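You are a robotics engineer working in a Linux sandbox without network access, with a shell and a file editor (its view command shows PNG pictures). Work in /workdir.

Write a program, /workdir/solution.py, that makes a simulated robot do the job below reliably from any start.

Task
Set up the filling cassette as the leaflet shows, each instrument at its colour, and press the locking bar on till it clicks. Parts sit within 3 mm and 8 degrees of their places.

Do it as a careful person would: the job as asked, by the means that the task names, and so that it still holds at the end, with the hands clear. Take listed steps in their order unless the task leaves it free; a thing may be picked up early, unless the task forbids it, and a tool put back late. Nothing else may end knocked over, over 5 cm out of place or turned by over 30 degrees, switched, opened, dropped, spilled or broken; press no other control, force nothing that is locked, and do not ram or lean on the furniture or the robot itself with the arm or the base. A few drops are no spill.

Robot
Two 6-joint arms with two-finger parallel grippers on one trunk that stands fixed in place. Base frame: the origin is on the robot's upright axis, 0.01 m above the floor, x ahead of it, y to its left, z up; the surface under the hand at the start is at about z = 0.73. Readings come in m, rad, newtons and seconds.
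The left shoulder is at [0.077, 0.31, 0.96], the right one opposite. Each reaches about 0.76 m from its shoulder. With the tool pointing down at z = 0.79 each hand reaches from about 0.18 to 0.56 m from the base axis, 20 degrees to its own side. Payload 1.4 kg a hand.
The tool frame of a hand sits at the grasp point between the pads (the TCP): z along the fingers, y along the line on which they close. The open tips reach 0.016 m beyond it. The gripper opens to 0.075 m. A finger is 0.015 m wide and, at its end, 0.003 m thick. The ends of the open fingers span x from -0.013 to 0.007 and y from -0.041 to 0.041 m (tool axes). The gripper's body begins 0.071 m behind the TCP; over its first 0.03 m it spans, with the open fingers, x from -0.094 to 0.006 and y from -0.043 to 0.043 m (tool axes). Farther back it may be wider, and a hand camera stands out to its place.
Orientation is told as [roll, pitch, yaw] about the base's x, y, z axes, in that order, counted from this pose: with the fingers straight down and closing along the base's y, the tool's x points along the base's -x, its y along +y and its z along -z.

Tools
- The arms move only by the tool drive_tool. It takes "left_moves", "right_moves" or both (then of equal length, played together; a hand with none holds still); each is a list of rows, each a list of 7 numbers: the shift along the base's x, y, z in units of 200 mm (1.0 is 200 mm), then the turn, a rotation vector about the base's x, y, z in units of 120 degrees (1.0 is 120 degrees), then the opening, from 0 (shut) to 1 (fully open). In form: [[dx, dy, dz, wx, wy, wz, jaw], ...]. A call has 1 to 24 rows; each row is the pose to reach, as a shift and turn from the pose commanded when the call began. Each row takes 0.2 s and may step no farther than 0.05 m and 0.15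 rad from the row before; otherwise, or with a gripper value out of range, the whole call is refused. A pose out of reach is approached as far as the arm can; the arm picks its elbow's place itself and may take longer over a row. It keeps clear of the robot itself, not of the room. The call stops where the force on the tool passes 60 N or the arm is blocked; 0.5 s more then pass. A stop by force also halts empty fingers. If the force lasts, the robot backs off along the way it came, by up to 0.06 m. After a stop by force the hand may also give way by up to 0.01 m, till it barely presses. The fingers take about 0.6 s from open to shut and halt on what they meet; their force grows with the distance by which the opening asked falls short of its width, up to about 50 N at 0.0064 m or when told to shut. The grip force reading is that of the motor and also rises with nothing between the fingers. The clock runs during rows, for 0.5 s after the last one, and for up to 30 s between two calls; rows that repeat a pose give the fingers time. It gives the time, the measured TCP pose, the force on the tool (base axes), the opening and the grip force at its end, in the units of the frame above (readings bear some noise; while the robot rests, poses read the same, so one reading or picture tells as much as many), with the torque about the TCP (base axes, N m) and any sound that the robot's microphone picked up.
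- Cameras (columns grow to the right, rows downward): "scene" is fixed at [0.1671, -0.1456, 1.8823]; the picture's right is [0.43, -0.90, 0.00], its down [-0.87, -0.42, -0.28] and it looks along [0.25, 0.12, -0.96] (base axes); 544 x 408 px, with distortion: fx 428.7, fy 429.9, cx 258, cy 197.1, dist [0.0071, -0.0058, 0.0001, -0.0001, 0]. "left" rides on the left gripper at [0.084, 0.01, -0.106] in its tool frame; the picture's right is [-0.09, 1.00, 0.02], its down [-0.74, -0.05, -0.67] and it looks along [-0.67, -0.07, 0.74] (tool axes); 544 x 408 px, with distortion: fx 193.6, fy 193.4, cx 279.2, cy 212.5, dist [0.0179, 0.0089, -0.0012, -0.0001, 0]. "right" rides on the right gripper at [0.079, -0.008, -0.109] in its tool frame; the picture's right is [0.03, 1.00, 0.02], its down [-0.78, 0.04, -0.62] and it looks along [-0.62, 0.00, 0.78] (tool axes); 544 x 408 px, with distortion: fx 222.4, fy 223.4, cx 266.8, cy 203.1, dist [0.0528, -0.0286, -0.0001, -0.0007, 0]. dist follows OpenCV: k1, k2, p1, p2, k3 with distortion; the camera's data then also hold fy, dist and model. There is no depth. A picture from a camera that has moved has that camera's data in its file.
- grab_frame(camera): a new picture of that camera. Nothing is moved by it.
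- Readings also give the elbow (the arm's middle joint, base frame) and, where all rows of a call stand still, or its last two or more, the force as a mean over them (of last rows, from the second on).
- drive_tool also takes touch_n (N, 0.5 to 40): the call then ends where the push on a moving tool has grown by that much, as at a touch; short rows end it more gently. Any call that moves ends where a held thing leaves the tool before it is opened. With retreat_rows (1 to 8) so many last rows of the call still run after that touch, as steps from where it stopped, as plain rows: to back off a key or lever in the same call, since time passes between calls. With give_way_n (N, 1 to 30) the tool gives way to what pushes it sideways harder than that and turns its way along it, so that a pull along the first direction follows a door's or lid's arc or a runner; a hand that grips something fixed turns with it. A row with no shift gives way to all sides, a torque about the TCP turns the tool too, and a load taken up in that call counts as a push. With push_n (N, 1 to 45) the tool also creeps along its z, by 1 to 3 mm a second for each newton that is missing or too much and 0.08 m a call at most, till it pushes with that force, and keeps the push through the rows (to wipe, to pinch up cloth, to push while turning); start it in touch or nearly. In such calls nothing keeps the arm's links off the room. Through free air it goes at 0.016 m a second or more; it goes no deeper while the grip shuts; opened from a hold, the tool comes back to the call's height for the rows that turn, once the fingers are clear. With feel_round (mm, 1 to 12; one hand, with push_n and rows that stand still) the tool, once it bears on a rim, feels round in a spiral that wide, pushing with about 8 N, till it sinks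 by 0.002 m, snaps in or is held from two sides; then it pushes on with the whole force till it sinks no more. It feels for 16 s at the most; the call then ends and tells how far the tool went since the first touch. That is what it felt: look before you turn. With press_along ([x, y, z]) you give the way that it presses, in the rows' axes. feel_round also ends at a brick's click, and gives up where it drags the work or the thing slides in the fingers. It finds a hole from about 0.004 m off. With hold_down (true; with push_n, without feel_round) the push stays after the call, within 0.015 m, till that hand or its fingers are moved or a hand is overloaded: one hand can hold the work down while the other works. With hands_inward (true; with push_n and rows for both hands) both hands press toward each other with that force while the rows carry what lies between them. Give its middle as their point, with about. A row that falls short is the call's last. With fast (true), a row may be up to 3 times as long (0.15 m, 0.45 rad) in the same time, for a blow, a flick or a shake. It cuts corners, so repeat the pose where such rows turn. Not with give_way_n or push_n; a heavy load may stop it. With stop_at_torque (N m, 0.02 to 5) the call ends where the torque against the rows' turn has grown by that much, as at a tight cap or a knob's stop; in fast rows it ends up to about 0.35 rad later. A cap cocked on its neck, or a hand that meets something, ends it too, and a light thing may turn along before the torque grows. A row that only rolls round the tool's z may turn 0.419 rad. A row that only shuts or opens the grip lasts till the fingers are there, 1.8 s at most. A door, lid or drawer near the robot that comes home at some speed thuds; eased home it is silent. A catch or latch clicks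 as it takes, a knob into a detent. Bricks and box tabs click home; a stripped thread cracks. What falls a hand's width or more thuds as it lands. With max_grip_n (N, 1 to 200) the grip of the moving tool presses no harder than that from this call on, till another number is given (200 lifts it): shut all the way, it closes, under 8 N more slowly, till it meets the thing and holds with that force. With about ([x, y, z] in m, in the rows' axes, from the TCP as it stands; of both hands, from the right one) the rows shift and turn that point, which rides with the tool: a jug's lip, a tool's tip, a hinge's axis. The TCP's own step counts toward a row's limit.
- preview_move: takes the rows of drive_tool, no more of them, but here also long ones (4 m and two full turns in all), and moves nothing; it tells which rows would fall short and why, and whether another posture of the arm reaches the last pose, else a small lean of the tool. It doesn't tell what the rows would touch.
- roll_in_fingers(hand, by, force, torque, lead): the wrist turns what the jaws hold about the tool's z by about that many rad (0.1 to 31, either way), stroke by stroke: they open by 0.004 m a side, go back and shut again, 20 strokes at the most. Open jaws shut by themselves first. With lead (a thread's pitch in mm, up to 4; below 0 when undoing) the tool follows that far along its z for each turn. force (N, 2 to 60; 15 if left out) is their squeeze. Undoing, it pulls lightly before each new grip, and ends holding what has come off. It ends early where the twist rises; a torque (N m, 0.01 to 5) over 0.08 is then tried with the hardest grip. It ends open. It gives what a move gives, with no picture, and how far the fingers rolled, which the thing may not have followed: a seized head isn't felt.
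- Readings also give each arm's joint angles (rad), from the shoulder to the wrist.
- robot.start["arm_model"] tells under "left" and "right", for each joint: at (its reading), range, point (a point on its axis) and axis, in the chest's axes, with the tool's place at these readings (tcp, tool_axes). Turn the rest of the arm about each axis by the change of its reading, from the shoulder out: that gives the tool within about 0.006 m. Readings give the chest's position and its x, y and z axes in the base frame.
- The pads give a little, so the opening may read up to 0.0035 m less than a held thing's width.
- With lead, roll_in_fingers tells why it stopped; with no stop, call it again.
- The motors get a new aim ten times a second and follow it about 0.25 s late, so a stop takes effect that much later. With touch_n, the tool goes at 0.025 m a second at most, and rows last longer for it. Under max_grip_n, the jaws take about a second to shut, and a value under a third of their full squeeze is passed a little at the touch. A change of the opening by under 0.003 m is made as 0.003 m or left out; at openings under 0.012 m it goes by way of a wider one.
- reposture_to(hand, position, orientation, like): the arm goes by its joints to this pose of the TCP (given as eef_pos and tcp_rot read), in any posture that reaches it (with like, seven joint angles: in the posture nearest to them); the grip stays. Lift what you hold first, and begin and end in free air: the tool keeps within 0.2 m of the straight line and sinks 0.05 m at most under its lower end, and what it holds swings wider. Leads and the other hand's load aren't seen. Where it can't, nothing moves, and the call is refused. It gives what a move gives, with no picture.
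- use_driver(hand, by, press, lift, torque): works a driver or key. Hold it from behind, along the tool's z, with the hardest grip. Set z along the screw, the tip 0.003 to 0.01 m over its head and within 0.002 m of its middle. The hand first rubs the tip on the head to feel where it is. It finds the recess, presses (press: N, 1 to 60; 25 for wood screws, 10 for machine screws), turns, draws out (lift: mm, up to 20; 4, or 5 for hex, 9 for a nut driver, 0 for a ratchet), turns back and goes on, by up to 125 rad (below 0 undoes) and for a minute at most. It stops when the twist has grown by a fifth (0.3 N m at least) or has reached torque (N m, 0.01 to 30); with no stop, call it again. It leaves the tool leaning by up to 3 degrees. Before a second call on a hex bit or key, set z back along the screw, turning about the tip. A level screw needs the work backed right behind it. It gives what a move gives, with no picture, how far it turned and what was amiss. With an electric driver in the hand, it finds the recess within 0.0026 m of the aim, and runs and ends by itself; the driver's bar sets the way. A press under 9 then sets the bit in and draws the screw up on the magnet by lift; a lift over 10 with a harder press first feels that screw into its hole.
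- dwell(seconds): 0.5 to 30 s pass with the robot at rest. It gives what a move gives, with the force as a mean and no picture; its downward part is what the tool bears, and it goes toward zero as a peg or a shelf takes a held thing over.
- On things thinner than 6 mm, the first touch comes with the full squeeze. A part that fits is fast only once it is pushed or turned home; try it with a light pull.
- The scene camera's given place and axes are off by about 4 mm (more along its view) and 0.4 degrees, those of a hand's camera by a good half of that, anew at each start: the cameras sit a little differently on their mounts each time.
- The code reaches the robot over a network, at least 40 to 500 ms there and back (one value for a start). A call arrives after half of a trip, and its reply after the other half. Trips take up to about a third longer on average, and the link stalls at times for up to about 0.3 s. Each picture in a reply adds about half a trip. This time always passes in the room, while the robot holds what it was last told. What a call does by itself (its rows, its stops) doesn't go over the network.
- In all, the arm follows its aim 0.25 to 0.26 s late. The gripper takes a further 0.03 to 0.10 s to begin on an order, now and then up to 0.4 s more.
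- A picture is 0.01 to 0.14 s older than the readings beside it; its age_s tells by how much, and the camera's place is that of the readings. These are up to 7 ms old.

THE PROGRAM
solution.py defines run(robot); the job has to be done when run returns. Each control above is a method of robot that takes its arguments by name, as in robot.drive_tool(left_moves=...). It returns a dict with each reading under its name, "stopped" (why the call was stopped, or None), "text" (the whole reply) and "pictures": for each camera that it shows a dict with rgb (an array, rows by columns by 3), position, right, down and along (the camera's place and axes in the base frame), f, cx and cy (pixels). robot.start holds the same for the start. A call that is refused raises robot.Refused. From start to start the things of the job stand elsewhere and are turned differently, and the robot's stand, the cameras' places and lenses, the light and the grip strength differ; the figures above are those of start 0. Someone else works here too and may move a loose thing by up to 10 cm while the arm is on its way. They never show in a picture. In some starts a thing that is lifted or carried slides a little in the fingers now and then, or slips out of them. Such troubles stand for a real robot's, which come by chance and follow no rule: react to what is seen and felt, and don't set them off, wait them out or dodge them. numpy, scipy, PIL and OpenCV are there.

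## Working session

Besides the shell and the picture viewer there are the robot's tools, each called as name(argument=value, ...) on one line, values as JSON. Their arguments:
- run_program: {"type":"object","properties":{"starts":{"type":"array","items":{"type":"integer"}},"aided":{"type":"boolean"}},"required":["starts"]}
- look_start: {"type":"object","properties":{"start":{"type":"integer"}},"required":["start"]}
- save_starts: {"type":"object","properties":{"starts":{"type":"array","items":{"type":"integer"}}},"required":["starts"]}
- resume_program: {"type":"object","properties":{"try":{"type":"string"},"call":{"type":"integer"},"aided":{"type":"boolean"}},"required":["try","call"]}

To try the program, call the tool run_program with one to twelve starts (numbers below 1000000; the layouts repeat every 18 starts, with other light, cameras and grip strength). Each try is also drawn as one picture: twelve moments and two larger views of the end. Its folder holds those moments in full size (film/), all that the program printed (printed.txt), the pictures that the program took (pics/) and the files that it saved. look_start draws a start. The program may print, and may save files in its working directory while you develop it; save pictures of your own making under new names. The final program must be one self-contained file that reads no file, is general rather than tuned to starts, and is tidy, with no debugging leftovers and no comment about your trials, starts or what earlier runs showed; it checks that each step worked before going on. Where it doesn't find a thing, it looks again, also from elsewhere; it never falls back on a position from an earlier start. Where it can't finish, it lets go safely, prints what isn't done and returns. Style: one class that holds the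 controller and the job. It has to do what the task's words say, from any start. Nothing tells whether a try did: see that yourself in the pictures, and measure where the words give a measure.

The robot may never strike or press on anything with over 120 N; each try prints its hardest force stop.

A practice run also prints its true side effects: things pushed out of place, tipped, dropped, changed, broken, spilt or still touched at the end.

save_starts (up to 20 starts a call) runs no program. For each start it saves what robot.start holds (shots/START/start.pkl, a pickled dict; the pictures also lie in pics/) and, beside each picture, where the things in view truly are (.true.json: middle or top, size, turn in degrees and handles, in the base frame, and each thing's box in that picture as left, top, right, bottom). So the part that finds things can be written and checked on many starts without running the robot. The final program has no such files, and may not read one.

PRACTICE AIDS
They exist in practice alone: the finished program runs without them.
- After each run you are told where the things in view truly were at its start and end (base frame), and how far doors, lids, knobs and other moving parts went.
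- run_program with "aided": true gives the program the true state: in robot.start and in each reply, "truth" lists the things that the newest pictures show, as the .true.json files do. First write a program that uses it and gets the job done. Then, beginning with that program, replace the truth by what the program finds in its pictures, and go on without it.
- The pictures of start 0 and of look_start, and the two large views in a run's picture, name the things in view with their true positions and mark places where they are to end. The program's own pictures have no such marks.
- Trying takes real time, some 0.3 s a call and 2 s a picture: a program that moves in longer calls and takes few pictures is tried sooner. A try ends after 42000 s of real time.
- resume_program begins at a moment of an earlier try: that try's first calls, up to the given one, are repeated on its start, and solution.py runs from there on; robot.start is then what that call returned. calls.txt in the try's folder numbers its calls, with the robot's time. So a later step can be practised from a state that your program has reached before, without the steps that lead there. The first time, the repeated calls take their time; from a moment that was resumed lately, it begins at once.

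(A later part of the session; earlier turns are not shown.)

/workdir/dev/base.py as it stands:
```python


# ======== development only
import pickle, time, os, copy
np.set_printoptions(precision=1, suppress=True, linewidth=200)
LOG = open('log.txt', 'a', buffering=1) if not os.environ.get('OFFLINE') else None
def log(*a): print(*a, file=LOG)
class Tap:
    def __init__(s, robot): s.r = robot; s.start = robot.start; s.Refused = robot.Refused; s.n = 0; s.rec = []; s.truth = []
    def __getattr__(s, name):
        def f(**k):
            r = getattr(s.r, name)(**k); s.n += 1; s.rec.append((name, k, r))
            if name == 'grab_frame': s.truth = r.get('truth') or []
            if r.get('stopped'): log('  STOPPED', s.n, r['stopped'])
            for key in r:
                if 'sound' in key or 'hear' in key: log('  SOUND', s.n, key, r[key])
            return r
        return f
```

```bash
cd /workdir && ls && cat build.sh && cat src/1_geo.py
```

```text
__pycache__
build.sh
cal1.pkl
cal16.pkl
cal7.pkl
cam.py
cas0.py
dev
job.py
kin.py
pics
runs
shots
solution.py
src
start0
t1.py
t2.py
t3.py
t4.py
tab.py
tab.txt
tomo.py
v
xp.py
z.py
#!/bin/bash
cd /workdir
cat src/*.py > job.py
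if [ -n "$1" ]; then cat job.py dev/base.py $(for t in "$@"; do echo dev/$t.py; done) > solution.py; else cp job.py solution.py; fi
python3 -m py_compile solution.py
"""Sets up the dental filling cassette: rails, instruments, small fittings, locking bar.

The slotted floor of the cassette serves as a measuring target for the hand cameras. It first
calibrates both arms, and then guides every held part into its seat. Lengths are in metres;
tables of shapes are in millimetres at nominal size, and the common scale is measured.
"""
from types import SimpleNamespace as Record

import cv2
import numpy as np
from numpy.linalg import inv, norm
from scipy.optimize import least_squares
from scipy.spatial.transform import Rotation

MM = 0.001
UP = np.array([0.0, 0.0, 1.0])
HANDS = ("right", "left")
SIDE = {"left": 1.0, "right": -1.0}


# ---------------------------------------------------------------- poses

def rot(vector):
    return cv2.Rodrigues(np.array(vector, float))[0]


def rotvec(R):
    return Rotation.from_matrix(R).as_rotvec()


def pose(position=(0, 0, 0), R=np.eye(3)):
    T = np.eye(4)
    T[:3, :3], T[:3, 3] = R, position
    return T


def twist(v):
    return pose(v[:3], rot(v[3:]))


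def untwist(T):
    return np.r_[T[:3, 3], rotvec(T[:3, :3])]


def turn(axis, degrees):
    return pose(R=rot(np.eye(3)["xyz".index(axis)] * np.radians(degrees)))


def raised(T, height):
    return pose(UP * height) @ T


def apply(T, points):
    return np.asarray(points) @ T[:3, :3].T + T[:3, 3]


def difference(A, B):
    """Shift and turn, in base axes, that lead from pose B to pose A."""
    return np.r_[A[:3, 3] - B[:3, 3], rotvec(A[:3, :3] @ B[:3, :3].T)]


def nudged(T, v):
    return pose(T[:3, 3] + v[:3], rot(v[3:]) @ T[:3, :3])


def wrap(angle):
    return (angle + np.pi) % (2 * np.pi) - np.pi


DOWN = turn("y", 180)

# ---------------------------------------------------------------- arms

UPPER_ARM, FOREARM, FOREARM_BEND = 0.264, np.hypot(0.06, 0.245), np.arctan2(0.06, 0.245)
LINKS = np.array([[0, 0, 0], [0.02, 0, 0], [0, 0, UPPER_ARM], [-0.06, 0, 0.245], [0, 0, 0.074], [0, 0, 0]])
AXES = np.eye(3)[[2, 1, 1, 1, 0, 2]]
WRIST_TO_TCP = np.array([0.044, 0, 0.1663])
JAW = 0.075
FINGER_TIP = np.array([5.5, 39.5, 16.3]) * MM


def shoulder(hand):
    return np.array([0.06, 0.3 * SIDE[hand], 0.96])


def chain(hand, q):
    """The tool's pose, and a point on and the direction of each joint's axis."""
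    R, p, points, axes = np.eye(3), shoulder(hand), [], []
    for link, axis, angle in zip(LINKS, AXES, q):
        p = p + R @ link
        R = R @ rot(axis * angle)
        points.append(p)
        axes.append(R @ axis)
    return pose(p + R @ WRIST_TO_TCP, R), np.array(points), np.array(axes)


def joints(hand, T):
    """Joint angles for tool poses (..., 4, 4), and the least margin to a limit in rad."""
    R = T[..., :3, :3]
    wrist = T[..., :3, 3] - R @ WRIST_TO_TCP - shoulder(hand)
    q1 = np.arctan2(wrist[..., 1], wrist[..., 0])
    c, s = np.cos(q1)[..., None], np.sin(q1)[..., None]
    ahead, across = c * R[..., 0, :] + s * R[..., 1, :], c * R[..., 1, :] - s * R[..., 0, :]
    q5, q6 = -np.arcsin(np.clip(across[..., 2], -1, 1)), np.arctan2(across[..., 0], across[..., 1])
    pitch = np.arctan2(ahead[..., 2], R[..., 2, 2]) % (2 * np.pi)
    out = np.hypot(wrist[..., 0], wrist[..., 1]) - LINKS[1, 0] - LINKS[4, 2] * np.sin(pitch)
    rise = wrist[..., 2] - LINKS[4, 2] * np.cos(pitch)
    cosine = (out ** 2 + rise ** 2 - UPPER_ARM ** 2 - FOREARM ** 2) / (2 * UPPER_ARM * FOREARM)
    bend = np.arccos(np.clip(cosine, -1, 1))
    q2 = np.arctan2(out, rise) - np.arctan2(FOREARM * np.sin(bend), UPPER_ARM + FOREARM * np.cos(bend))
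    q3 = bend + FOREARM_BEND
    q4 = pitch - q2 - q3
    margin = np.min([bend - 0.2 - 5 * np.maximum(cosine - 1, 0), 3.05 - q3, 1.53 - abs(q4), 1.5 - abs(q5),
                     2.05 - abs(q6)], axis=0)
    return np.stack([q1, q2, q3, q4, q5, q6], -1), margin


def gravity_torque(hand, q):
    tool, points, axes = chain(hand, q)
    centres = np.array([points[1], (points[1] + points[2]) / 2, (points[2] + points[3]) / 2, points[4],
                        points[4] + 0.03 * tool[:3, 2], apply(tool, [-0.035, 0, -0.1])])
    weights = -9.8 * np.outer([0, 1.4, 1.0, 0.45, 0.4, 0.7], UP)
    return np.array([np.cross(centres[j:] - points[j], weights[j:]).sum(0) @ axes[j] for j in range(6)])


def path(hand, A, B, step):
    """Poses from A to B: the wrist goes straight, and the tool turns the way its joints allow."""
    qa, qb = joints(hand, A)[0], joints(hand, B)[0]
    swing = (qb[0] - qb[5]) - (qa[0] - qa[5])
    quaternion = Rotation.from_matrix(B[:3, :3] @ A[:3, :3].T).as_quat()
    swing += wrap(2 * np.arctan2(quaternion[2], quaternion[3]) - swing)
    lean = rotvec(rot(-UP * swing) @ B[:3, :3] @ A[:3, :3].T)
    start, end = apply(A, -WRIST_TO_TCP), apply(B, -WRIST_TO_TCP)
    angle = np.hypot(swing, norm(lean))
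    count = int(max((norm(end - start) + 0.12 * abs(swing) + 0.18 * norm(lean)) / step, angle / 0.13)) + 1
    poses = []
    for t in np.arange(1, count + 1) / count:
        T = pose(start + t * (end - start), rot(UP * swing * t) @ rot(lean * t) @ A[:3, :3]) @ pose(WRIST_TO_TCP)
        T[2, 3] = A[2, 3] + t * (B[2, 3] - A[2, 3])
        poses.append(T)
    return poses


def gripper_hulls(gap):
    """Convex pieces of the fingers and of the gripper's body, in the tool frame."""
    sections = [(16.3, -8, 3.3), (0, -21, 5.5), (-13, -31, 7), (-45, -55, 22), (-56, -92, 25), (-70, -92, 25)]
    rings = [[(x, y, z) for x in (back, 6.5) for y in (0, thick)] for z, back, thick in sections]
    pieces = [np.array(a + b) * MM + [0, gap / 2, 0] for a, b in zip(rings, rings[1:])]
    return pieces + [p * [1, -1, 1] for p in pieces] + [box((-94, 7), (-50, 50), (-130, -56)) * MM]


# ---------------------------------------------------------------- shapes

def box(xs, ys, zs):
    return np.array([(x, y, z) for x in xs for y in ys for z in zs], float)


def circle(radius, z, x=0.0, y=0.0, count=32):
    a = np.arange(count) * 2 * np.pi / count
    return np.c_[x + radius * np.cos(a), y + radius * np.sin(a), np.full(count, float(z))]


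COLOURS = ("red", "orange", "yellow", "green", "blue", "purple", "white", "black")
HUES = {"red": (0, 12), "orange": (27, 11), "yellow": (52, 11), "green": (130, 20), "blue": (215, 16),
        "purple": (270, 18)}
LANES = -115.0 + 26 * np.arange(8)
PATCHES = np.array([[(x, y, 0) for y in (-79, 79)] for x in LANES[:6]])
SLOTS = np.array([(x, y, 0) for x in range(-135, 136, 10) for y in range(-60, 61, 20)], float)
FLOOR_HEIGHT = 6.0
```

```bash
cd /workdir && cat src/2a_vis.py src/3a_job.py
```

```text
# ---------------------------------------------------------------- pictures

def project(view, points):
    """Pixels of points given in the base frame."""
    X = apply(inv(view.camera), points)
    x, y = np.moveaxis(X[..., :2] / np.maximum(X[..., 2:], 1e-3), -1, 0)
    k1, k2, p1, p2, k3 = view.dist
    r = np.minimum(x * x + y * y, 3.5)
    gain = 1 + r * (k1 + r * (k2 + r * k3))
    return np.stack([view.K[0, 0] * (x * gain + 2 * p1 * x * y + p2 * (r + 2 * x * x)) + view.K[0, 2],
                     view.K[1, 1] * (y * gain + p1 * (r + 2 * y * y) + 2 * p2 * x * y) + view.K[1, 2]], -1)


def sample(image, pixels):
    """Interpolated values at pixels (..., 2); zero outside of the picture."""
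    grid = np.clip(pixels, -50, 5000).astype(np.float32).reshape(-1, pixels.shape[-2], 2)
    return cv2.remap(image, grid, None, cv2.INTER_LINEAR).reshape(pixels.shape[:-1] + image.shape[2:])


def blur(image, sigma):
    return cv2.GaussianBlur(image, (0, 0), sigma)


def plane_grid(xs, ys, z=0.0):
    x, y = np.meshgrid(xs, ys)
    return np.stack([x, y, np.full_like(x, z, dtype=float)], -1)


def cover(view, hulls, margin):
    """Mask of the pixels that convex bodies hide."""
    mask = np.zeros(view.rgb.shape[:2], np.uint8)
    for hull in hulls:
        if apply(inv(view.camera), hull)[:, 2].min() > 0.005:
            outline = cv2.convexHull(np.round(np.clip(project(view, hull), -3000, 3000) * 8).astype(np.int32))
            cv2.fillConvexPoly(mask, outline, 1, shift=3)
    disc = cv2.getStructuringElement(cv2.MORPH_ELLIPSE, (2 * margin + 1, 2 * margin + 1))
    return cv2.dilate(mask, disc).astype(np.float32)


def hue_likeness(rgb, hue, width, least=0.2):
    """From 0 to 1: how well each pixel has this hue (degrees) at more than the least saturation."""
    a, b = rgb[..., 0] - 0.5 * (rgb[..., 1] + rgb[..., 2]), 0.866 * (rgb[..., 1] - rgb[..., 2])
    saturation = np.hypot(a, b) / (rgb.max(-1) + 12)
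    off = wrap(np.arctan2(b, a) - np.radians(hue)) / np.radians(width)
    return (np.clip((saturation - least) / 0.2, 0, 1) * np.exp(-0.25 * off ** 4)).astype(np.float32)


def peak_offset(before, at, after):
    return 0.5 * (before - after) / np.minimum(before + after - 2 * at, -1e-9)


def finger_tips(views):
    """Where the camera, as it is said to sit, sees the middle between the open finger tips."""
    view = views[0]
    image = np.percentile([v.rgb.max(-1) for v in views], 70, axis=0).astype(np.float32)
    tips = []
    for side in (-1, 1):
        grid = plane_grid(side * FINGER_TIP[1] + np.arange(-14, 14, 0.1) * MM, np.arange(36, -4, -0.1) * MM,
                          FINGER_TIP[0])[..., [2, 0, 1]]
        patch = sample(image, project(view, apply(view.tool, grid)))
        dark, bright = np.percentile(patch[-60:], 10), np.median(patch[:150])
        labels = cv2.connectedComponents((patch < (dark + bright) / 2).astype(np.uint8))[1]
        if bright < dark + 25 or not labels[-1].any():
            return None
        rows, columns = np.nonzero(labels == np.bincount(labels[-1][labels[-1] > 0]).argmax())
        tips.append(grid[rows.min(), int(round(columns[rows < rows.min() + 12].mean()))])
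    eye = (inv(view.tool) @ view.camera)[:3, 3]
    middle = eye + ((tips[0] + tips[1]) / 2 - eye) * 2 * FINGER_TIP[1] / (tips[1][1] - tips[0][1])
    return middle if abs(tips[0][2] - tips[1][2]) < 2 * MM else None


# ---------------------------------------------------------------- finding the cassette

def patch_maps(view):
    if view.patches is None:
        view.patches = [hue_likeness(blur(view.rgb, 0.8), *HUES[name]) for name in COLOURS[:6]]
    return view.patches


def patch_score(view, T, unit, free):
    """About the number of colour patches that show where this pose of the cassette puts them."""
    probes = np.array([(x, y, 0) for x in (-6.5, 6.5, -13, 13) for y in (-3, 3)])
    signs = np.repeat([0.25, -0.25], 4)
    total = 0.0
    for likeness, centres in zip(patch_maps(view), PATCHES):
        pixels = project(view, apply(T, (centres[:, None] + probes) * unit))
        total += np.maximum((sample(likeness, pixels) * sample(free, pixels)) @ signs, 0).sum()
    return total


def cassette_candidates(view, height, unit):
    """Poses on the table at which the rows of colour patches may lie, best first."""
    cell = 0.004
    grid = plane_grid(np.arange(0.15, 0.85, cell), np.arange(-0.6, 0.6, cell), height)
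    pixels = project(view, grid)
    maps = [sample(m * view.free, pixels) for m in patch_maps(view)]
    maps = [np.clip(blur(m, 2) - 2.5 * blur(m, 6), 0, 0.2) for m in maps]
    found = []
    for yaw in range(0, 360, 5):
        for stretch in (0.88, 1.0, 1.12):
            total = 0
            for image, centres in zip(maps, PATCHES):
                for x, y, _ in apply(turn("z", yaw), centres) * unit * stretch / cell:
                    total = total + np.roll(image, (-round(y), -round(x)), (0, 1))
            found.append((total.max(), yaw, grid.reshape(-1, 3)[total.argmax()]))
    kept = []
    for _, yaw, place in sorted(found, key=lambda f: -f[0]):
        T = pose(place) @ turn("z", yaw)
        if all(norm(difference(T, other) * [1, 1, 1, 0, 0, 0.1]) > 0.03 for other in kept):
            kept.append(T)
    return kept[:3]


def align_patches(view, T, unit):
    """Random search for the pose near T that lays the patches on their colours."""
    rng = np.random.default_rng(0)
    spread = np.array([0.01] * 3 + [0.04] * 3)
    points = apply(inv(view.camera) @ T, PATCHES.reshape(-1, 3) * unit)
    tries = rng.normal(size=(6000, 6)) * spread
    for sigma in (6, 5, 4, 3, 3, 3, 3):
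        moved = points @ Rotation.from_rotvec(-tries[:, 3:]).as_matrix() + tries[:, None, :3]
        pixels = project(view, apply(view.camera, moved))
        score = sum(sample(blur(m, sigma) - blur(m, 3 * sigma), pixels[:, 2 * i:2 * i + 2]).sum(1)
                    for i, m in enumerate(patch_maps(view)))
        best = tries[np.argsort(0.02 * ((tries / spread) ** 2).sum(1) - score)[:60]]
        jitter = rng.multivariate_normal(np.zeros(6), np.cov(best.T) / 2, 3000)
        tries = np.vstack([best, best[rng.integers(60, size=3000)] + jitter])
    return view.camera @ twist(tries[0]) @ inv(view.camera) @ T


def match_slots(view, T, unit, free):
    """The floor's slots that are found near their expected places, and their pixels."""
    pixels = project(view, apply(T, plane_grid(np.arange(-300, 300), np.arange(-160, 160)) * unit / 2))
    floor = np.log(sample(view.rgb.mean(-1), pixels) + 10)
    usable = cv2.erode(sample(free, pixels), np.ones((33, 13))) > 0.99
    x, y = np.meshgrid(np.arange(-9, 10) / 2, np.arange(-19, 20) / 2)
    template = np.clip((np.hypot(x, np.maximum(abs(y) - 5, 0)) - 1.9) / 1.5, -0.5, 0.5).astype(np.float32)
    match = cv2.matchTemplate(floor, template, cv2.TM_CCOEFF_NORMED)
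    slots, seen = [], []
    for slot in SLOTS:
        u, v = int(2 * slot[0] + 300), int(2 * slot[1] + 160)
        w = match[v - 35:v - 2, u - 19:u + 2]
        a, b = np.unravel_index(w.argmax(), w.shape)
        if usable[v, u] and w[a, b] > 0.75 and 0 < a < 32 and 0 < b < 20:
            shift = [b - 10 + peak_offset(*w[a, b - 1:b + 2]), a - 16 + peak_offset(*w[a - 1:a + 2, b]), 0]
            slots.append(slot)
            seen.append(slot + np.array(shift) / 2)
    if len(slots) < 12:
        return None
    slots, seen = np.array(slots), np.array(seen)
    shifts = seen - slots
    agree = norm(shifts[:, None] - shifts, axis=-1) < 4
    keep = agree[agree.sum(1).argmax()]
    return slots[keep] * unit, project(view, apply(T, seen[keep] * unit))


def lock_slots(view, T, unit, free, scales):
    """Refines the cassette's pose on its slots; gives it with the number of slots that fit."""
    for scale in scales:
        found = match_slots(view, T, unit, free)
        if found is None:
            return T, 0
        slots, pixels = found
        fit = least_squares(lambda v: np.r_[(project(view, apply(T @ twist(v), slots)) - pixels).ravel(), 10 * v],
                            np.zeros(6), loss="cauchy", f_scale=scale, x_scale=0.01, max_nfev=15)
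        T = T @ twist(fit.x)
    return T, int((norm(fit.fun[:-6].reshape(-1, 2), axis=1) < 0.5).sum())


def fit_cassette(view, guess, unit, free):
    """The cassette's pose near a guess, or None. The patches tell which slot is which."""
    T, count = lock_slots(view, guess, unit, free, (1.5, 0.6))
    if count < 12:
        return None
    options = [T @ pose([x * unit, y * unit, 0]) for x in (0, -10, 10, -20, 20) for y in (0, -20, 20)]
    scores = [patch_score(view, option, unit, free) for option in options]
    best = np.argmax([s - 30 * norm(difference(o, guess)[:3]) for s, o in zip(scores, options)])
    T, count = lock_slots(view, options[best], unit, free, (0.25,))
    return T if count >= 14 and scores[best] > 0.9 and T[2, 2] > 0.98 else None


def search_cassette(view, guess, unit, free):
    """The cassette's pose near the guess or, failing that, anywhere on the table; or None."""
    T = fit_cassette(view, align_patches(view, guess, unit), unit, free)
    if T is not None and patch_score(view, T, unit, free) > 2.5:
        return T
    for candidate in cassette_candidates(view, guess[2, 3], unit):
        T = fit_cassette(view, align_patches(view, candidate, unit), unit, free)
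        if T is not None and patch_score(view, T, unit, free) > 2.5:
            return T
    return None


# ---------------------------------------------------------------- the job

class CassetteJob:
    def __init__(self, robot):
        self.robot = robot
        self.reply = robot.start
        self.unit = MM
        self.cassette = pose([0.45, -0.05, 0.745]) @ turn("z", -90)
        self.parts = []
        self.balance = {}
        self.arms = {}
        for hand in HANDS:
            told = self.read(hand)
            mount = inv(told) @ self.camera_pose(robot.start["pictures"][hand])
            self.arms[hand] = Record(command=told, jaw=1.0, told_mount=mount, mount=mount, offsets=np.zeros(6),
                                     sag=np.zeros(6), drift=np.zeros(6), held=None)

    # ------------------------------------------------------------ moving

    def read(self, hand):
        R = Rotation.from_euler("xyz", self.reply[hand + "_tcp_rot"]).as_matrix()
        return pose(self.reply[hand + "_eef_pos"], R) @ DOWN

    def gap(self, hand):
        return self.reply[hand + "_finger_gap"]

    def modelled(self, hand, told):
        """The true pose of the tool for a pose as the motors tell it."""
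        arm, q = self.arms[hand], joints(hand, told)[0]
        bent = chain(hand, q + arm.offsets + arm.sag * gravity_torque(hand, q))[0]
        return nudged(told, difference(bent, chain(hand, q)[0]) + arm.drift)

    def as_told(self, hand, true):
        told = true
        for _ in range(3):
            told = nudged(told, difference(true, self.modelled(hand, told)))
        return told

    def tool(self, hand):
        return self.modelled(hand, self.read(hand))

    def drive(self, hand, poses, **options):
        """Plays commanded poses; False if the robot stopped on the way."""
        arm = self.arms[hand]
        for first in range(0, len(poses), 24):
            batch = poses[first:first + 24]
            steps = [difference(T, arm.command) / ([0.2] * 3 + [np.radians(120)] * 3) for T in batch]
            rows = [[*map(float, step), float(arm.jaw)] for step in steps]
            self.reply = self.robot.drive_tool(**{hand + "_moves": rows}, **options)
            if self.reply["stopped"]:
                arm.command = self.read(hand)
                return False
            arm.command = batch[-1]
        return True

    def move(self, hand, *targets, step=0.035):
        """Takes the tool through true poses."""
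        poses = [self.arms[hand].command]
        for target in targets:
            poses += path(hand, poses[-1], self.as_told(hand, target), step)
        return self.drive(hand, poses[1:] + poses[-1:])

    def set_jaw(self, hand, gap, **options):
        arm = self.arms[hand]
        arm.jaw = np.clip(gap / JAW, 0, 1)
        self.drive(hand, [arm.command] * 2, **options)

    def travel(self, hand, target, height):
        """Up to the height at least, across, and down to the target."""
        here = self.tool(hand)
        return self.move(hand, raised(here, max(height - here[2, 3], 0)),
                         raised(target, max(height - target[2, 3], 0)), target)

    def park(self, hand):
        target = pose([0.24, 0.48 * SIDE[hand], 0.96]) @ DOWN
        if norm(difference(target, self.tool(hand))[:3]) > 0.03:
            self.travel(hand, target, self.cassette[2, 3] + 0.1)

    # ------------------------------------------------------------ looking

    @staticmethod
    def camera_pose(picture):
        u, _, v = np.linalg.svd(np.array([picture["right"], picture["down"], picture["along"]], float).T)
        return pose(picture["position"], u @ v)

    def look(self, camera):
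        picture = self.robot.grab_frame(camera=camera)["pictures"][camera]
        K = np.array([[picture["f"], 0, picture["cx"]], [0, picture.get("fy", picture["f"]), picture["cy"]], [0, 0, 1]])
        rgb = picture["rgb"].astype(np.float32) * self.balance.get(camera, np.float32(1))
        view = Record(name=camera, rgb=rgb, K=K, dist=np.array(picture.get("dist", np.zeros(5)), float),
                      camera=self.camera_pose(picture), free=np.ones(rgb.shape[:2], np.float32), patches=None)
        if camera in HANDS:
            arm = self.arms[camera]
            view.told = view.camera @ inv(arm.told_mount)
            view.tool = self.modelled(camera, view.told)
            view.camera = view.tool @ arm.mount
            view.free -= cover(view, [apply(view.tool, h) for h in gripper_hulls(self.gap(camera))], 2)
        return view

    def balance_colours(self, view, cassette):
        """Takes the cassette's steel floor for grey."""
        pixels = project(view, apply(cassette, (SLOTS + [5, 0, 0]) * self.unit))
        colours = sample(view.rgb, pixels)[sample(view.free, pixels) > 0.99]
        colours = colours[colours.max(1) < 235]
        if len(colours) > 20 and view.name not in self.balance:
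            self.balance[view.name] = np.median(colours.mean(1, keepdims=True) / (colours + 1), axis=0)

    # ------------------------------------------------------------ calibrating

    def find_cassette(self, hand):
        """Looks over the table from several places till the cassette is seen."""
        for y, z, yaw in ((0.1, 0.92, 0), (-0.03, 0.95, -20), (0.2, 0.9, -35), (0.3, 1.0, 0)):
            self.travel(hand, pose([0.4, y * SIDE[hand], z]) @ turn("z", yaw * SIDE[hand]) @ turn("y", -20) @ DOWN, 0.88)
            view = self.look(hand)
            found = search_cassette(view, self.cassette, self.unit, view.free)
            if found is not None:
                self.balance_colours(view, found)
                return view, found
        raise RuntimeError("the cassette was not found")

    def survey_poses(self, hand, centre, count):
        """Reachable poses, as different as can be, from which the camera sees the cassette."""
        poses = []
        for yaw in range(-90, 91, 15):
            for pitch in (-30, -15, 0, 10):
                for roll in (-20, 0, 20):
                    for distance in (0.2, 0.26, 0.32):
                        T = turn("z", yaw) @ turn("y", pitch) @ turn("x", roll) @ DOWN
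                        poses.append(pose(centre) @ T @ pose(np.array([0.3, 0, -0.95]) * distance - [0.08, 0, -0.11]))
        poses = np.array(poses)
        q, margin = joints(hand, poses)
        good = (margin > 0.25) & (poses[:, 2, 3] > centre[2] + 0.09) & (poses[:, 0, 3] < centre[0] + 0.04)
        poses, q = poses[good], q[good] * [2, 1, 1, 1, 1.5, 0.6]
        chosen = [int(norm(q - q.mean(0), axis=1).argmax())]
        while len(chosen) < count:
            chosen.append(int(norm(q[:, None] - q[chosen], axis=2).min(1).argmax()))
        return poses[sorted(chosen, key=lambda i: q[i, 5])]

    def calibrate(self):
        """Finds the joints' offsets and sag, the cameras' mounts, and the cassette's pose and size."""
        sights, tips = {}, {}
        for hand, other in (HANDS[::-1], HANDS):
            self.park(other)
            sights[hand] = [self.find_cassette(hand)]
            self.cassette = self.levelled(sights[hand][0][1], self.cassette[2, 3])
            for target in self.survey_poses(hand, self.cassette[:3, 3], 7):
                self.move(hand, target)
                self.drive(hand, [self.arms[hand].command])
                view = self.look(hand)
                found = search_cassette(view, sights[hand][-1][1], self.unit, view.free)
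                if found is not None:
                    sights[hand].append((view, found))
            if len(sights[hand]) < 4:
                raise RuntimeError("the cassette could not be seen well enough to calibrate the arms")
            tips[hand] = finger_tips([view for view, _ in sights[hand]])
        self.solve_calibration(sights, tips)

    @staticmethod
    def levelled(T, height):
        return pose([T[0, 3], T[1, 3], height], rot(UP * np.arctan2(T[1, 0], T[0, 0])))

    def solve_calibration(self, sights, tips):
        usual_sag = np.array([0, 0.5, 3, 7, 8, 0]) / 1000
        arm_spread = np.r_[[0.04] * 6, np.array([0.01, 1, 3, 3, 5, 0.01]) / 1000, [0.0025] * 3, [0.004] * 3]
        spread = np.r_[arm_spread, arm_spread, [0.05] * 3, 0.001, 0.001, 0.2, 0.05]
        data = {}
        for hand in HANDS:
            angles = [joints(hand, view.told)[0] for view, _ in sights[hand]]
            data[hand] = [(q, gravity_torque(hand, q), inv(found) @ view.camera)
                          for q, (view, found) in zip(angles, sights[hand])]

        def errors(x):
            v, out = x * spread, []
            for hand, own in zip(HANDS, v[:36].reshape(2, 18)):
                told_mount = self.arms[hand].told_mount
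                mount = told_mount @ twist(own[12:])
                for q, torque, camera in data[hand]:
                    seen = self.cassette @ twist(v[36:42]) @ pose(camera[:3, 3] * (1 + v[42]), camera[:3, :3])
                    model = chain(hand, q + own[:6] + (usual_sag + own[6:12]) * torque)[0]
                    error = difference(model, seen @ inv(mount)) / ([0.0006] * 3 + [0.002] * 3)
                    out.append(error / (1 + error @ error / 20) ** 0.25)
                if tips[hand] is not None:
                    out.append((apply(mount @ inv(told_mount), tips[hand]) - FINGER_TIP * [1, 0, 1])
                               / [0.0004, 0.00015, 0.0005])
            return np.concatenate(out + [x])

        v = least_squares(errors, np.zeros(len(spread)), max_nfev=30).x * spread
        for hand, own in zip(HANDS, v[:36].reshape(2, 18)):
            arm = self.arms[hand]
            arm.offsets, arm.sag, arm.mount = own[:6], usual_sag + own[6:12], arm.told_mount @ twist(own[12:])
        found = self.cassette @ twist(v[36:42])
        self.cassette = self.levelled(found, found[2, 3])
        self.unit *= 1 + v[42]
        self.table = self.cassette[2, 3] - FLOOR_HEIGHT * self.unit
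```

```bash
cd /workdir && cat dev/base.py dev/model.py z.py cam.py tomo.py; ls runs shots | head -80
```

```text
# ======== development only
import pickle, time, os, copy
np.set_printoptions(precision=1, suppress=True, linewidth=200)
LOG = open('log.txt', 'a', buffering=1) if not os.environ.get('OFFLINE') else None
def log(*a): print(*a, file=LOG)
class Tap:
    def __init__(s, robot): s.r = robot; s.start = robot.start; s.Refused = robot.Refused; s.n = 0; s.rec = []; s.truth = []
    def __getattr__(s, name):
        def f(**k):
            r = getattr(s.r, name)(**k); s.n += 1; s.rec.append((name, k, r))
            if name == 'grab_frame': s.truth = r.get('truth') or []
            if r.get('stopped'): log('  STOPPED', s.n, r['stopped'])
            for key in r:
                if 'sound' in key or 'hear' in key: log('  SOUND', s.n, key, r[key])
            return r
        return f
def run(robot):
    tap = Tap(robot); j = CassetteJob(tap); t = time.time(); j.calibrate()
    log('cal', time.time() - t, tap.n, j.cassette[:3, 3] * 1e3, np.degrees(np.arctan2(j.cassette[1, 0], j.cassette[0, 0])), j.unit * 290e3, j.table)
    for h in HANDS: a = j.arms[h]; log(h, a.offsets * 1e3, a.sag * 1e3, difference(a.mount, a.told_mount) * 1e3, j.balance[h] * 100)
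    V = []
    def at(h, aim, yaw, pitch, roll, d, tag):
        T = pose(aim) @ turn('z', yaw) @ turn('y', -pitch) @ turn('x', roll) @ DOWN @ pose(np.array([0.25, 0, -0.97]) * d - [0.08, 0, -0.11])
        if joints(h, T)[1] < .05 or T[2, 3] < j.table + .06: log('skip', tag, yaw, pitch, roll, joints(h, T)[1], T[2, 3]); return
        j.travel(h, T, j.table + .11); j.drive(h, [j.arms[h].command]); v = j.look(h); v.tag = tag; v.truth = tap.truth
        v.cas = fit_cassette(v, j.cassette, j.unit, v.free); v.patches = None; V.append(v)
        log(tag, yaw, pitch, roll, None if v.cas is None else difference(j.cassette @ inv(v.cas) @ v.tool, v.tool) * 1e3)
    tr = {t['name']: np.array(t['centre']) for t in robot.start['truth']}
    C = lambda x, y: apply(j.cassette, np.array([x, y, 0]) * j.unit)
    for y in (-60, 0, 56):
        at('right', C(116, y), 0, -10, 0, .18, 'socket')
    at('right', C(116, 0), 80, 0, 0, .19, 'socket'); at('right', C(116, 0), -70, 0, 0, .19, 'socket')
    for n in ('silicone rail', 'locking bar', 'red bur stand', 'liner cup', 'pellet holder'):
        for yaw, pitch, d in ((-85, 0, .17), (0, 0, .17), (0, 25, .19), (75, 0, .17), (75, 25, .19)):
            at('right', tr[n], yaw, pitch, 0, d, n)
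    j.park('right')
    for n in ('red mirror', 'white liner applicator'):
        for yaw, pitch, d in ((-85, 0, .17), (-85, 25, .19), (0, -10, .17), (0, 25, .19)):
            at('left', tr[n], yaw, pitch, 0, d, n)
    j.robot = None; j.reply = None
    pickle.dump((vars(j), V), open('model.pkl', 'wb'))
import sys,cv2,numpy as np
# z.py out scale rot file[:x0,y0,x1,y1] ... ("/" starts a new row)
out,sc,rot=sys.argv[1],float(sys.argv[2]),int(sys.argv[3])
rows=[[]]
for a in sys.argv[4:]:
    if a=='/': rows.append([]); continue
    f,*c=a.split(':'); im=cv2.imread(f)
    if c: x0,y0,x1,y1=map(int,c[0].split(',')); im=im[y0:y1,x0:x1]
    if rot: im=im[::-1,::-1]
    rows[-1].append(cv2.resize(im,None,fx=sc,fy=sc,interpolation=cv2.INTER_CUBIC if sc>1 else cv2.INTER_AREA))
def pad(i,h,w): return cv2.copyMakeBorder(i,0,h-i.shape[0],0,w-i.shape[1],cv2.BORDER_CONSTANT)
rs=[np.hstack([pad(i,max(j.shape[0] for j in r),i.shape[1]) for i in r]) for r in rows]
cv2.imwrite('v/'+out+'.png',np.vstack([pad(r,r.shape[0],max(j.shape[1] for j in rs)) for r in rs]))
import numpy as np, cv2, pickle, json
def Kof(p): return np.array([[p['f'],0,p['cx']],[0,p.get('fy',p['f']),p['cy']],[0,0,1.]])
def Rof(p):
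    R=np.array([p['right'],p['down'],p['along']],float).T
    u,_,v=np.linalg.svd(R); return u@v
def ray(p,uv):
    n=cv2.undistortPoints(np.array(uv,float).reshape(-1,1,2),Kof(p),np.array(p['dist'],float)).reshape(-1,2)
    return np.c_[n,np.ones(len(n))]@Rof(p).T
def back(p,uv,z):
    d=ray(p,uv); o=np.array(p['position']); return o+d*((z-o[2])/d[:,2])[:,None]
def truth(i):
    seen={}
    for c in ['scene','left','right']:
        for t in json.load(open(f'shots/{i}/pics/000_{c}.true.json'))['things']:
            seen[(t['name'],tuple(t['centre']))]=t
    return list(seen.values())
def start(i): return pickle.load(open(f'shots/{i}/start.pkl','rb'))
from kin import *
def campose(p): return pose(p['position'],Rof(p))
def proj(p,Xc):
    k1,k2,p1,p2,k3=p['dist']; z=np.maximum(Xc[...,2],1e-4); x=Xc[...,0]/z; y=Xc[...,1]/z; r=np.minimum(x*x+y*y,4); g=1+r*(k1+r*(k2+r*k3))
    return np.stack([p['f']*(x*g+2*p1*x*y+p2*(r+2*x*x))+p['cx'],p['fy']*(y*g+p1*(r+2*y*y)+2*p2*x*y)+p['cy']],-1)
def tf(T,X): return X@T[:3,:3].T+T[:3,3]
def ortho(p,Tco,s,z=0,box=(-160,160,-110,110),k=4):
    gx,gy=np.meshgrid(np.arange(box[0],box[1],1/k),np.arange(box[3],box[2],-1/k))
    Xc=tf(Tco,np.stack([gx,gy,0*gx+z],-1)*s/1000); uv=proj(p,Xc).astype(np.float32); uv[(Xc[...,0]**2+Xc[...,1]**2)>3.2*np.maximum(Xc[...,2],0)**2]=-9
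    return cv2.remap(p['rgb'],uv[...,0],uv[...,1],cv2.INTER_CUBIC)
def grid(im,box,k,step=10):
    im=np.ascontiguousarray(im[...,::-1])
    for x in range(-(-box[0]//step)*step,box[1],step):
        cv2.putText(im,str(x),(int((x-box[0])*k)-10,10),0,.35,(0,255,255))
        for y in range(-(-box[2]//step)*step,box[3],step): cv2.circle(im,(int((x-box[0])*k),int((box[3]-y)*k)),1,(0,0,255),-1)
    for y in range(-(-box[2]//step)*step,box[3],step): cv2.putText(im,str(y),(0,int((box[3]-y)*k)+4),0,.35,(0,255,255))
    return im
def cas_true(i):
    t=[t for t in truth(i%18) if t['name']=='filling cassette'][0]
    return pose([*t['centre'][:2],t['foot_top_z'][0]+.003],rot([0,0,np.radians(t['yaw'])])),t['size'][0]/.29
from cas0 import *
def section(allp,fn,box,k=12,ts=(-1,-.5,0,.5,1),maxd=230):
    # fn(a,z,t)->xyz; edges run along t
    ga,gz=np.meshgrid(np.arange(box[0],box[1],1/k),np.arange(box[3],box[2],-1/k)); acc=np.zeros((18,)+ga.shape); ws=np.zeros(18)
    for p in allp:
        if 'g' not in p: p['g']=np.log(p['rgb'].astype(np.float32)+15)
        c=inv(p['Tco'])[:3,3]*1e3/p['s']
        for t in ts:
            m=np.array(fn(ga.mean(),gz.mean(),t)); ea=np.array(fn(ga.mean()+1,gz.mean(),t))-m; v=c-m; d=np.linalg.norm(v)
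            uv=proj(p,tf(p['Tco'],m*p['s']/1e3))
            if d>maxd or not(15<uv[0]<530 and 15<uv[1]<170): continue
            an=np.arctan2(v[2],v@ea); n=np.array([-np.sin(an),np.cos(an)])*.15
            def I(sg):
                uv=proj(p,tf(p['Tco'],np.stack(np.broadcast_arrays(*fn(ga+sg*n[0],gz+sg*n[1],t)),-1)*p['s']/1e3)).astype(np.float32)
                return cv2.GaussianBlur(cv2.remap(p['g'],uv[...,0],uv[...,1],cv2.INTER_CUBIC),(0,0),1.5)
            g=np.linalg.norm(I(1)-I(-1),axis=-1); g=g-cv2.GaussianBlur(g,(0,0),k*.8); b=int(an/np.pi*18)%18; w=d**-4; acc[b]+=w*g/(g.std()+.002); ws[b]+=w
    a=(acc[ws>0]/ws[ws>0,None,None]).sum(0); a=np.clip((a-np.percentile(a,10))/(a.max()-np.percentile(a,10)),0,1)
    return grid(np.repeat((a*255).astype(np.uint8)[...,None],3,-1),box,k,2 if k>=12 else 5)
def stack(rows):
    def pad(i,h,w): return cv2.copyMakeBorder(i,0,h-i.shape[0],0,w-i.shape[1],cv2.BORDER_CONSTANT,value=(90,0,0))
    rs=[np.hstack([pad(i,max(j.shape[0] for j in r)+4,i.shape[1]+4) for i in r]) for r in rows]
    return np.vstack([pad(r,r.shape[0],max(j.shape[1] for j in rs)) for r in rs])
if __name__=='__main__':
  allp=[]
  for st in [1,7,16]:
    for p in pickle.load(open(f'cal{st}.pkl','rb')):
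        if p['tag']=='cal' and p['res']<.2: p['s']=cas_true(st)[1]; allp.append(p)
  A=np.arange(0,6.28,.5)
  r1=[section(allp,lambda a,z,t:(-102+5*t,-40+a,z),(-13,13,-2,12),14),section(allp,lambda a,z,t:(a,-40+3*t,z),(-136,-124,-2,12),14),section(allp,lambda a,z,t:(a,-40+3*t,z),(76,88,-2,12),14),section(allp,lambda a,z,t:(a,50+15*t,z),(98,134,-2,12),14)]
  r2=[section(allp,lambda a,z,t:(116+a*np.cos(t),-2+a*np.sin(t),z),(12,22,-2,12),14,A),section(allp,lambda a,z,t:(116+a*np.cos(t),-60+a*np.sin(t),z),(9,19,-2,12),14,A),section(allp,lambda a,z,t:(116+8*t,a,z),(26,86,-2,12),14)]
  r3=[section(allp,lambda a,z,t:(-24+50*t,a,z),(-100,-84,-6,34),12),section(allp,lambda a,z,t:(a,50*t+5,z),(-150,-134,-6,34),12),section(allp,lambda a,z,t:(-133+a*np.cos(t),a*np.sin(t),z),(0,10,-2,38),12,A),section(allp,lambda a,z,t:(85+a*np.cos(t),a*np.sin(t),z),(0,10,-2,38),12,A)]
  cv2.imwrite('v/a.png',stack([r1,r2,r3]))
  rows=[]
  for x0 in(-133,85):
    L=[]
    for p in allp:
        v=inv(p['Tco'])[:3,3]*1e3/p['s']-[x0,0,20]; uv=proj(p,tf(p['Tco'],np.array([x0,0,20])*p['s']/1e3))
        if 25<uv[0]<520 and 25<uv[1]<160: L.append((np.hypot(v[0],v[1])/(v@v),id(p),p,np.arctan2(v[1],v[0])))
    L.sort(reverse=True); box=(-10,10,-6,40)
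    rows.append([grid(ortho(p,p['Tco']@pose([x0*p['s']/1e3,0,0],rot([0,0,a+np.pi/2])@rot([np.pi/2,0,0])),p['s'],0,box,9),box,9,5) for _,_,p,a in L[:8]]); print([round(np.degrees(l[3])) for l in L[:8]])
  cv2.imwrite('v/b.png',stack(rows))
runs:
002_start0
003_start3
005_start1
005_start16
005_start7
006_start16
007_start16

shots:
0
1
10
11
12
13
14
15
16
17
18
19
2
20
21
22
23
24
25
26
27
28
29
3
30
31
32
33
34
35
4
5
6
7
8
9
```

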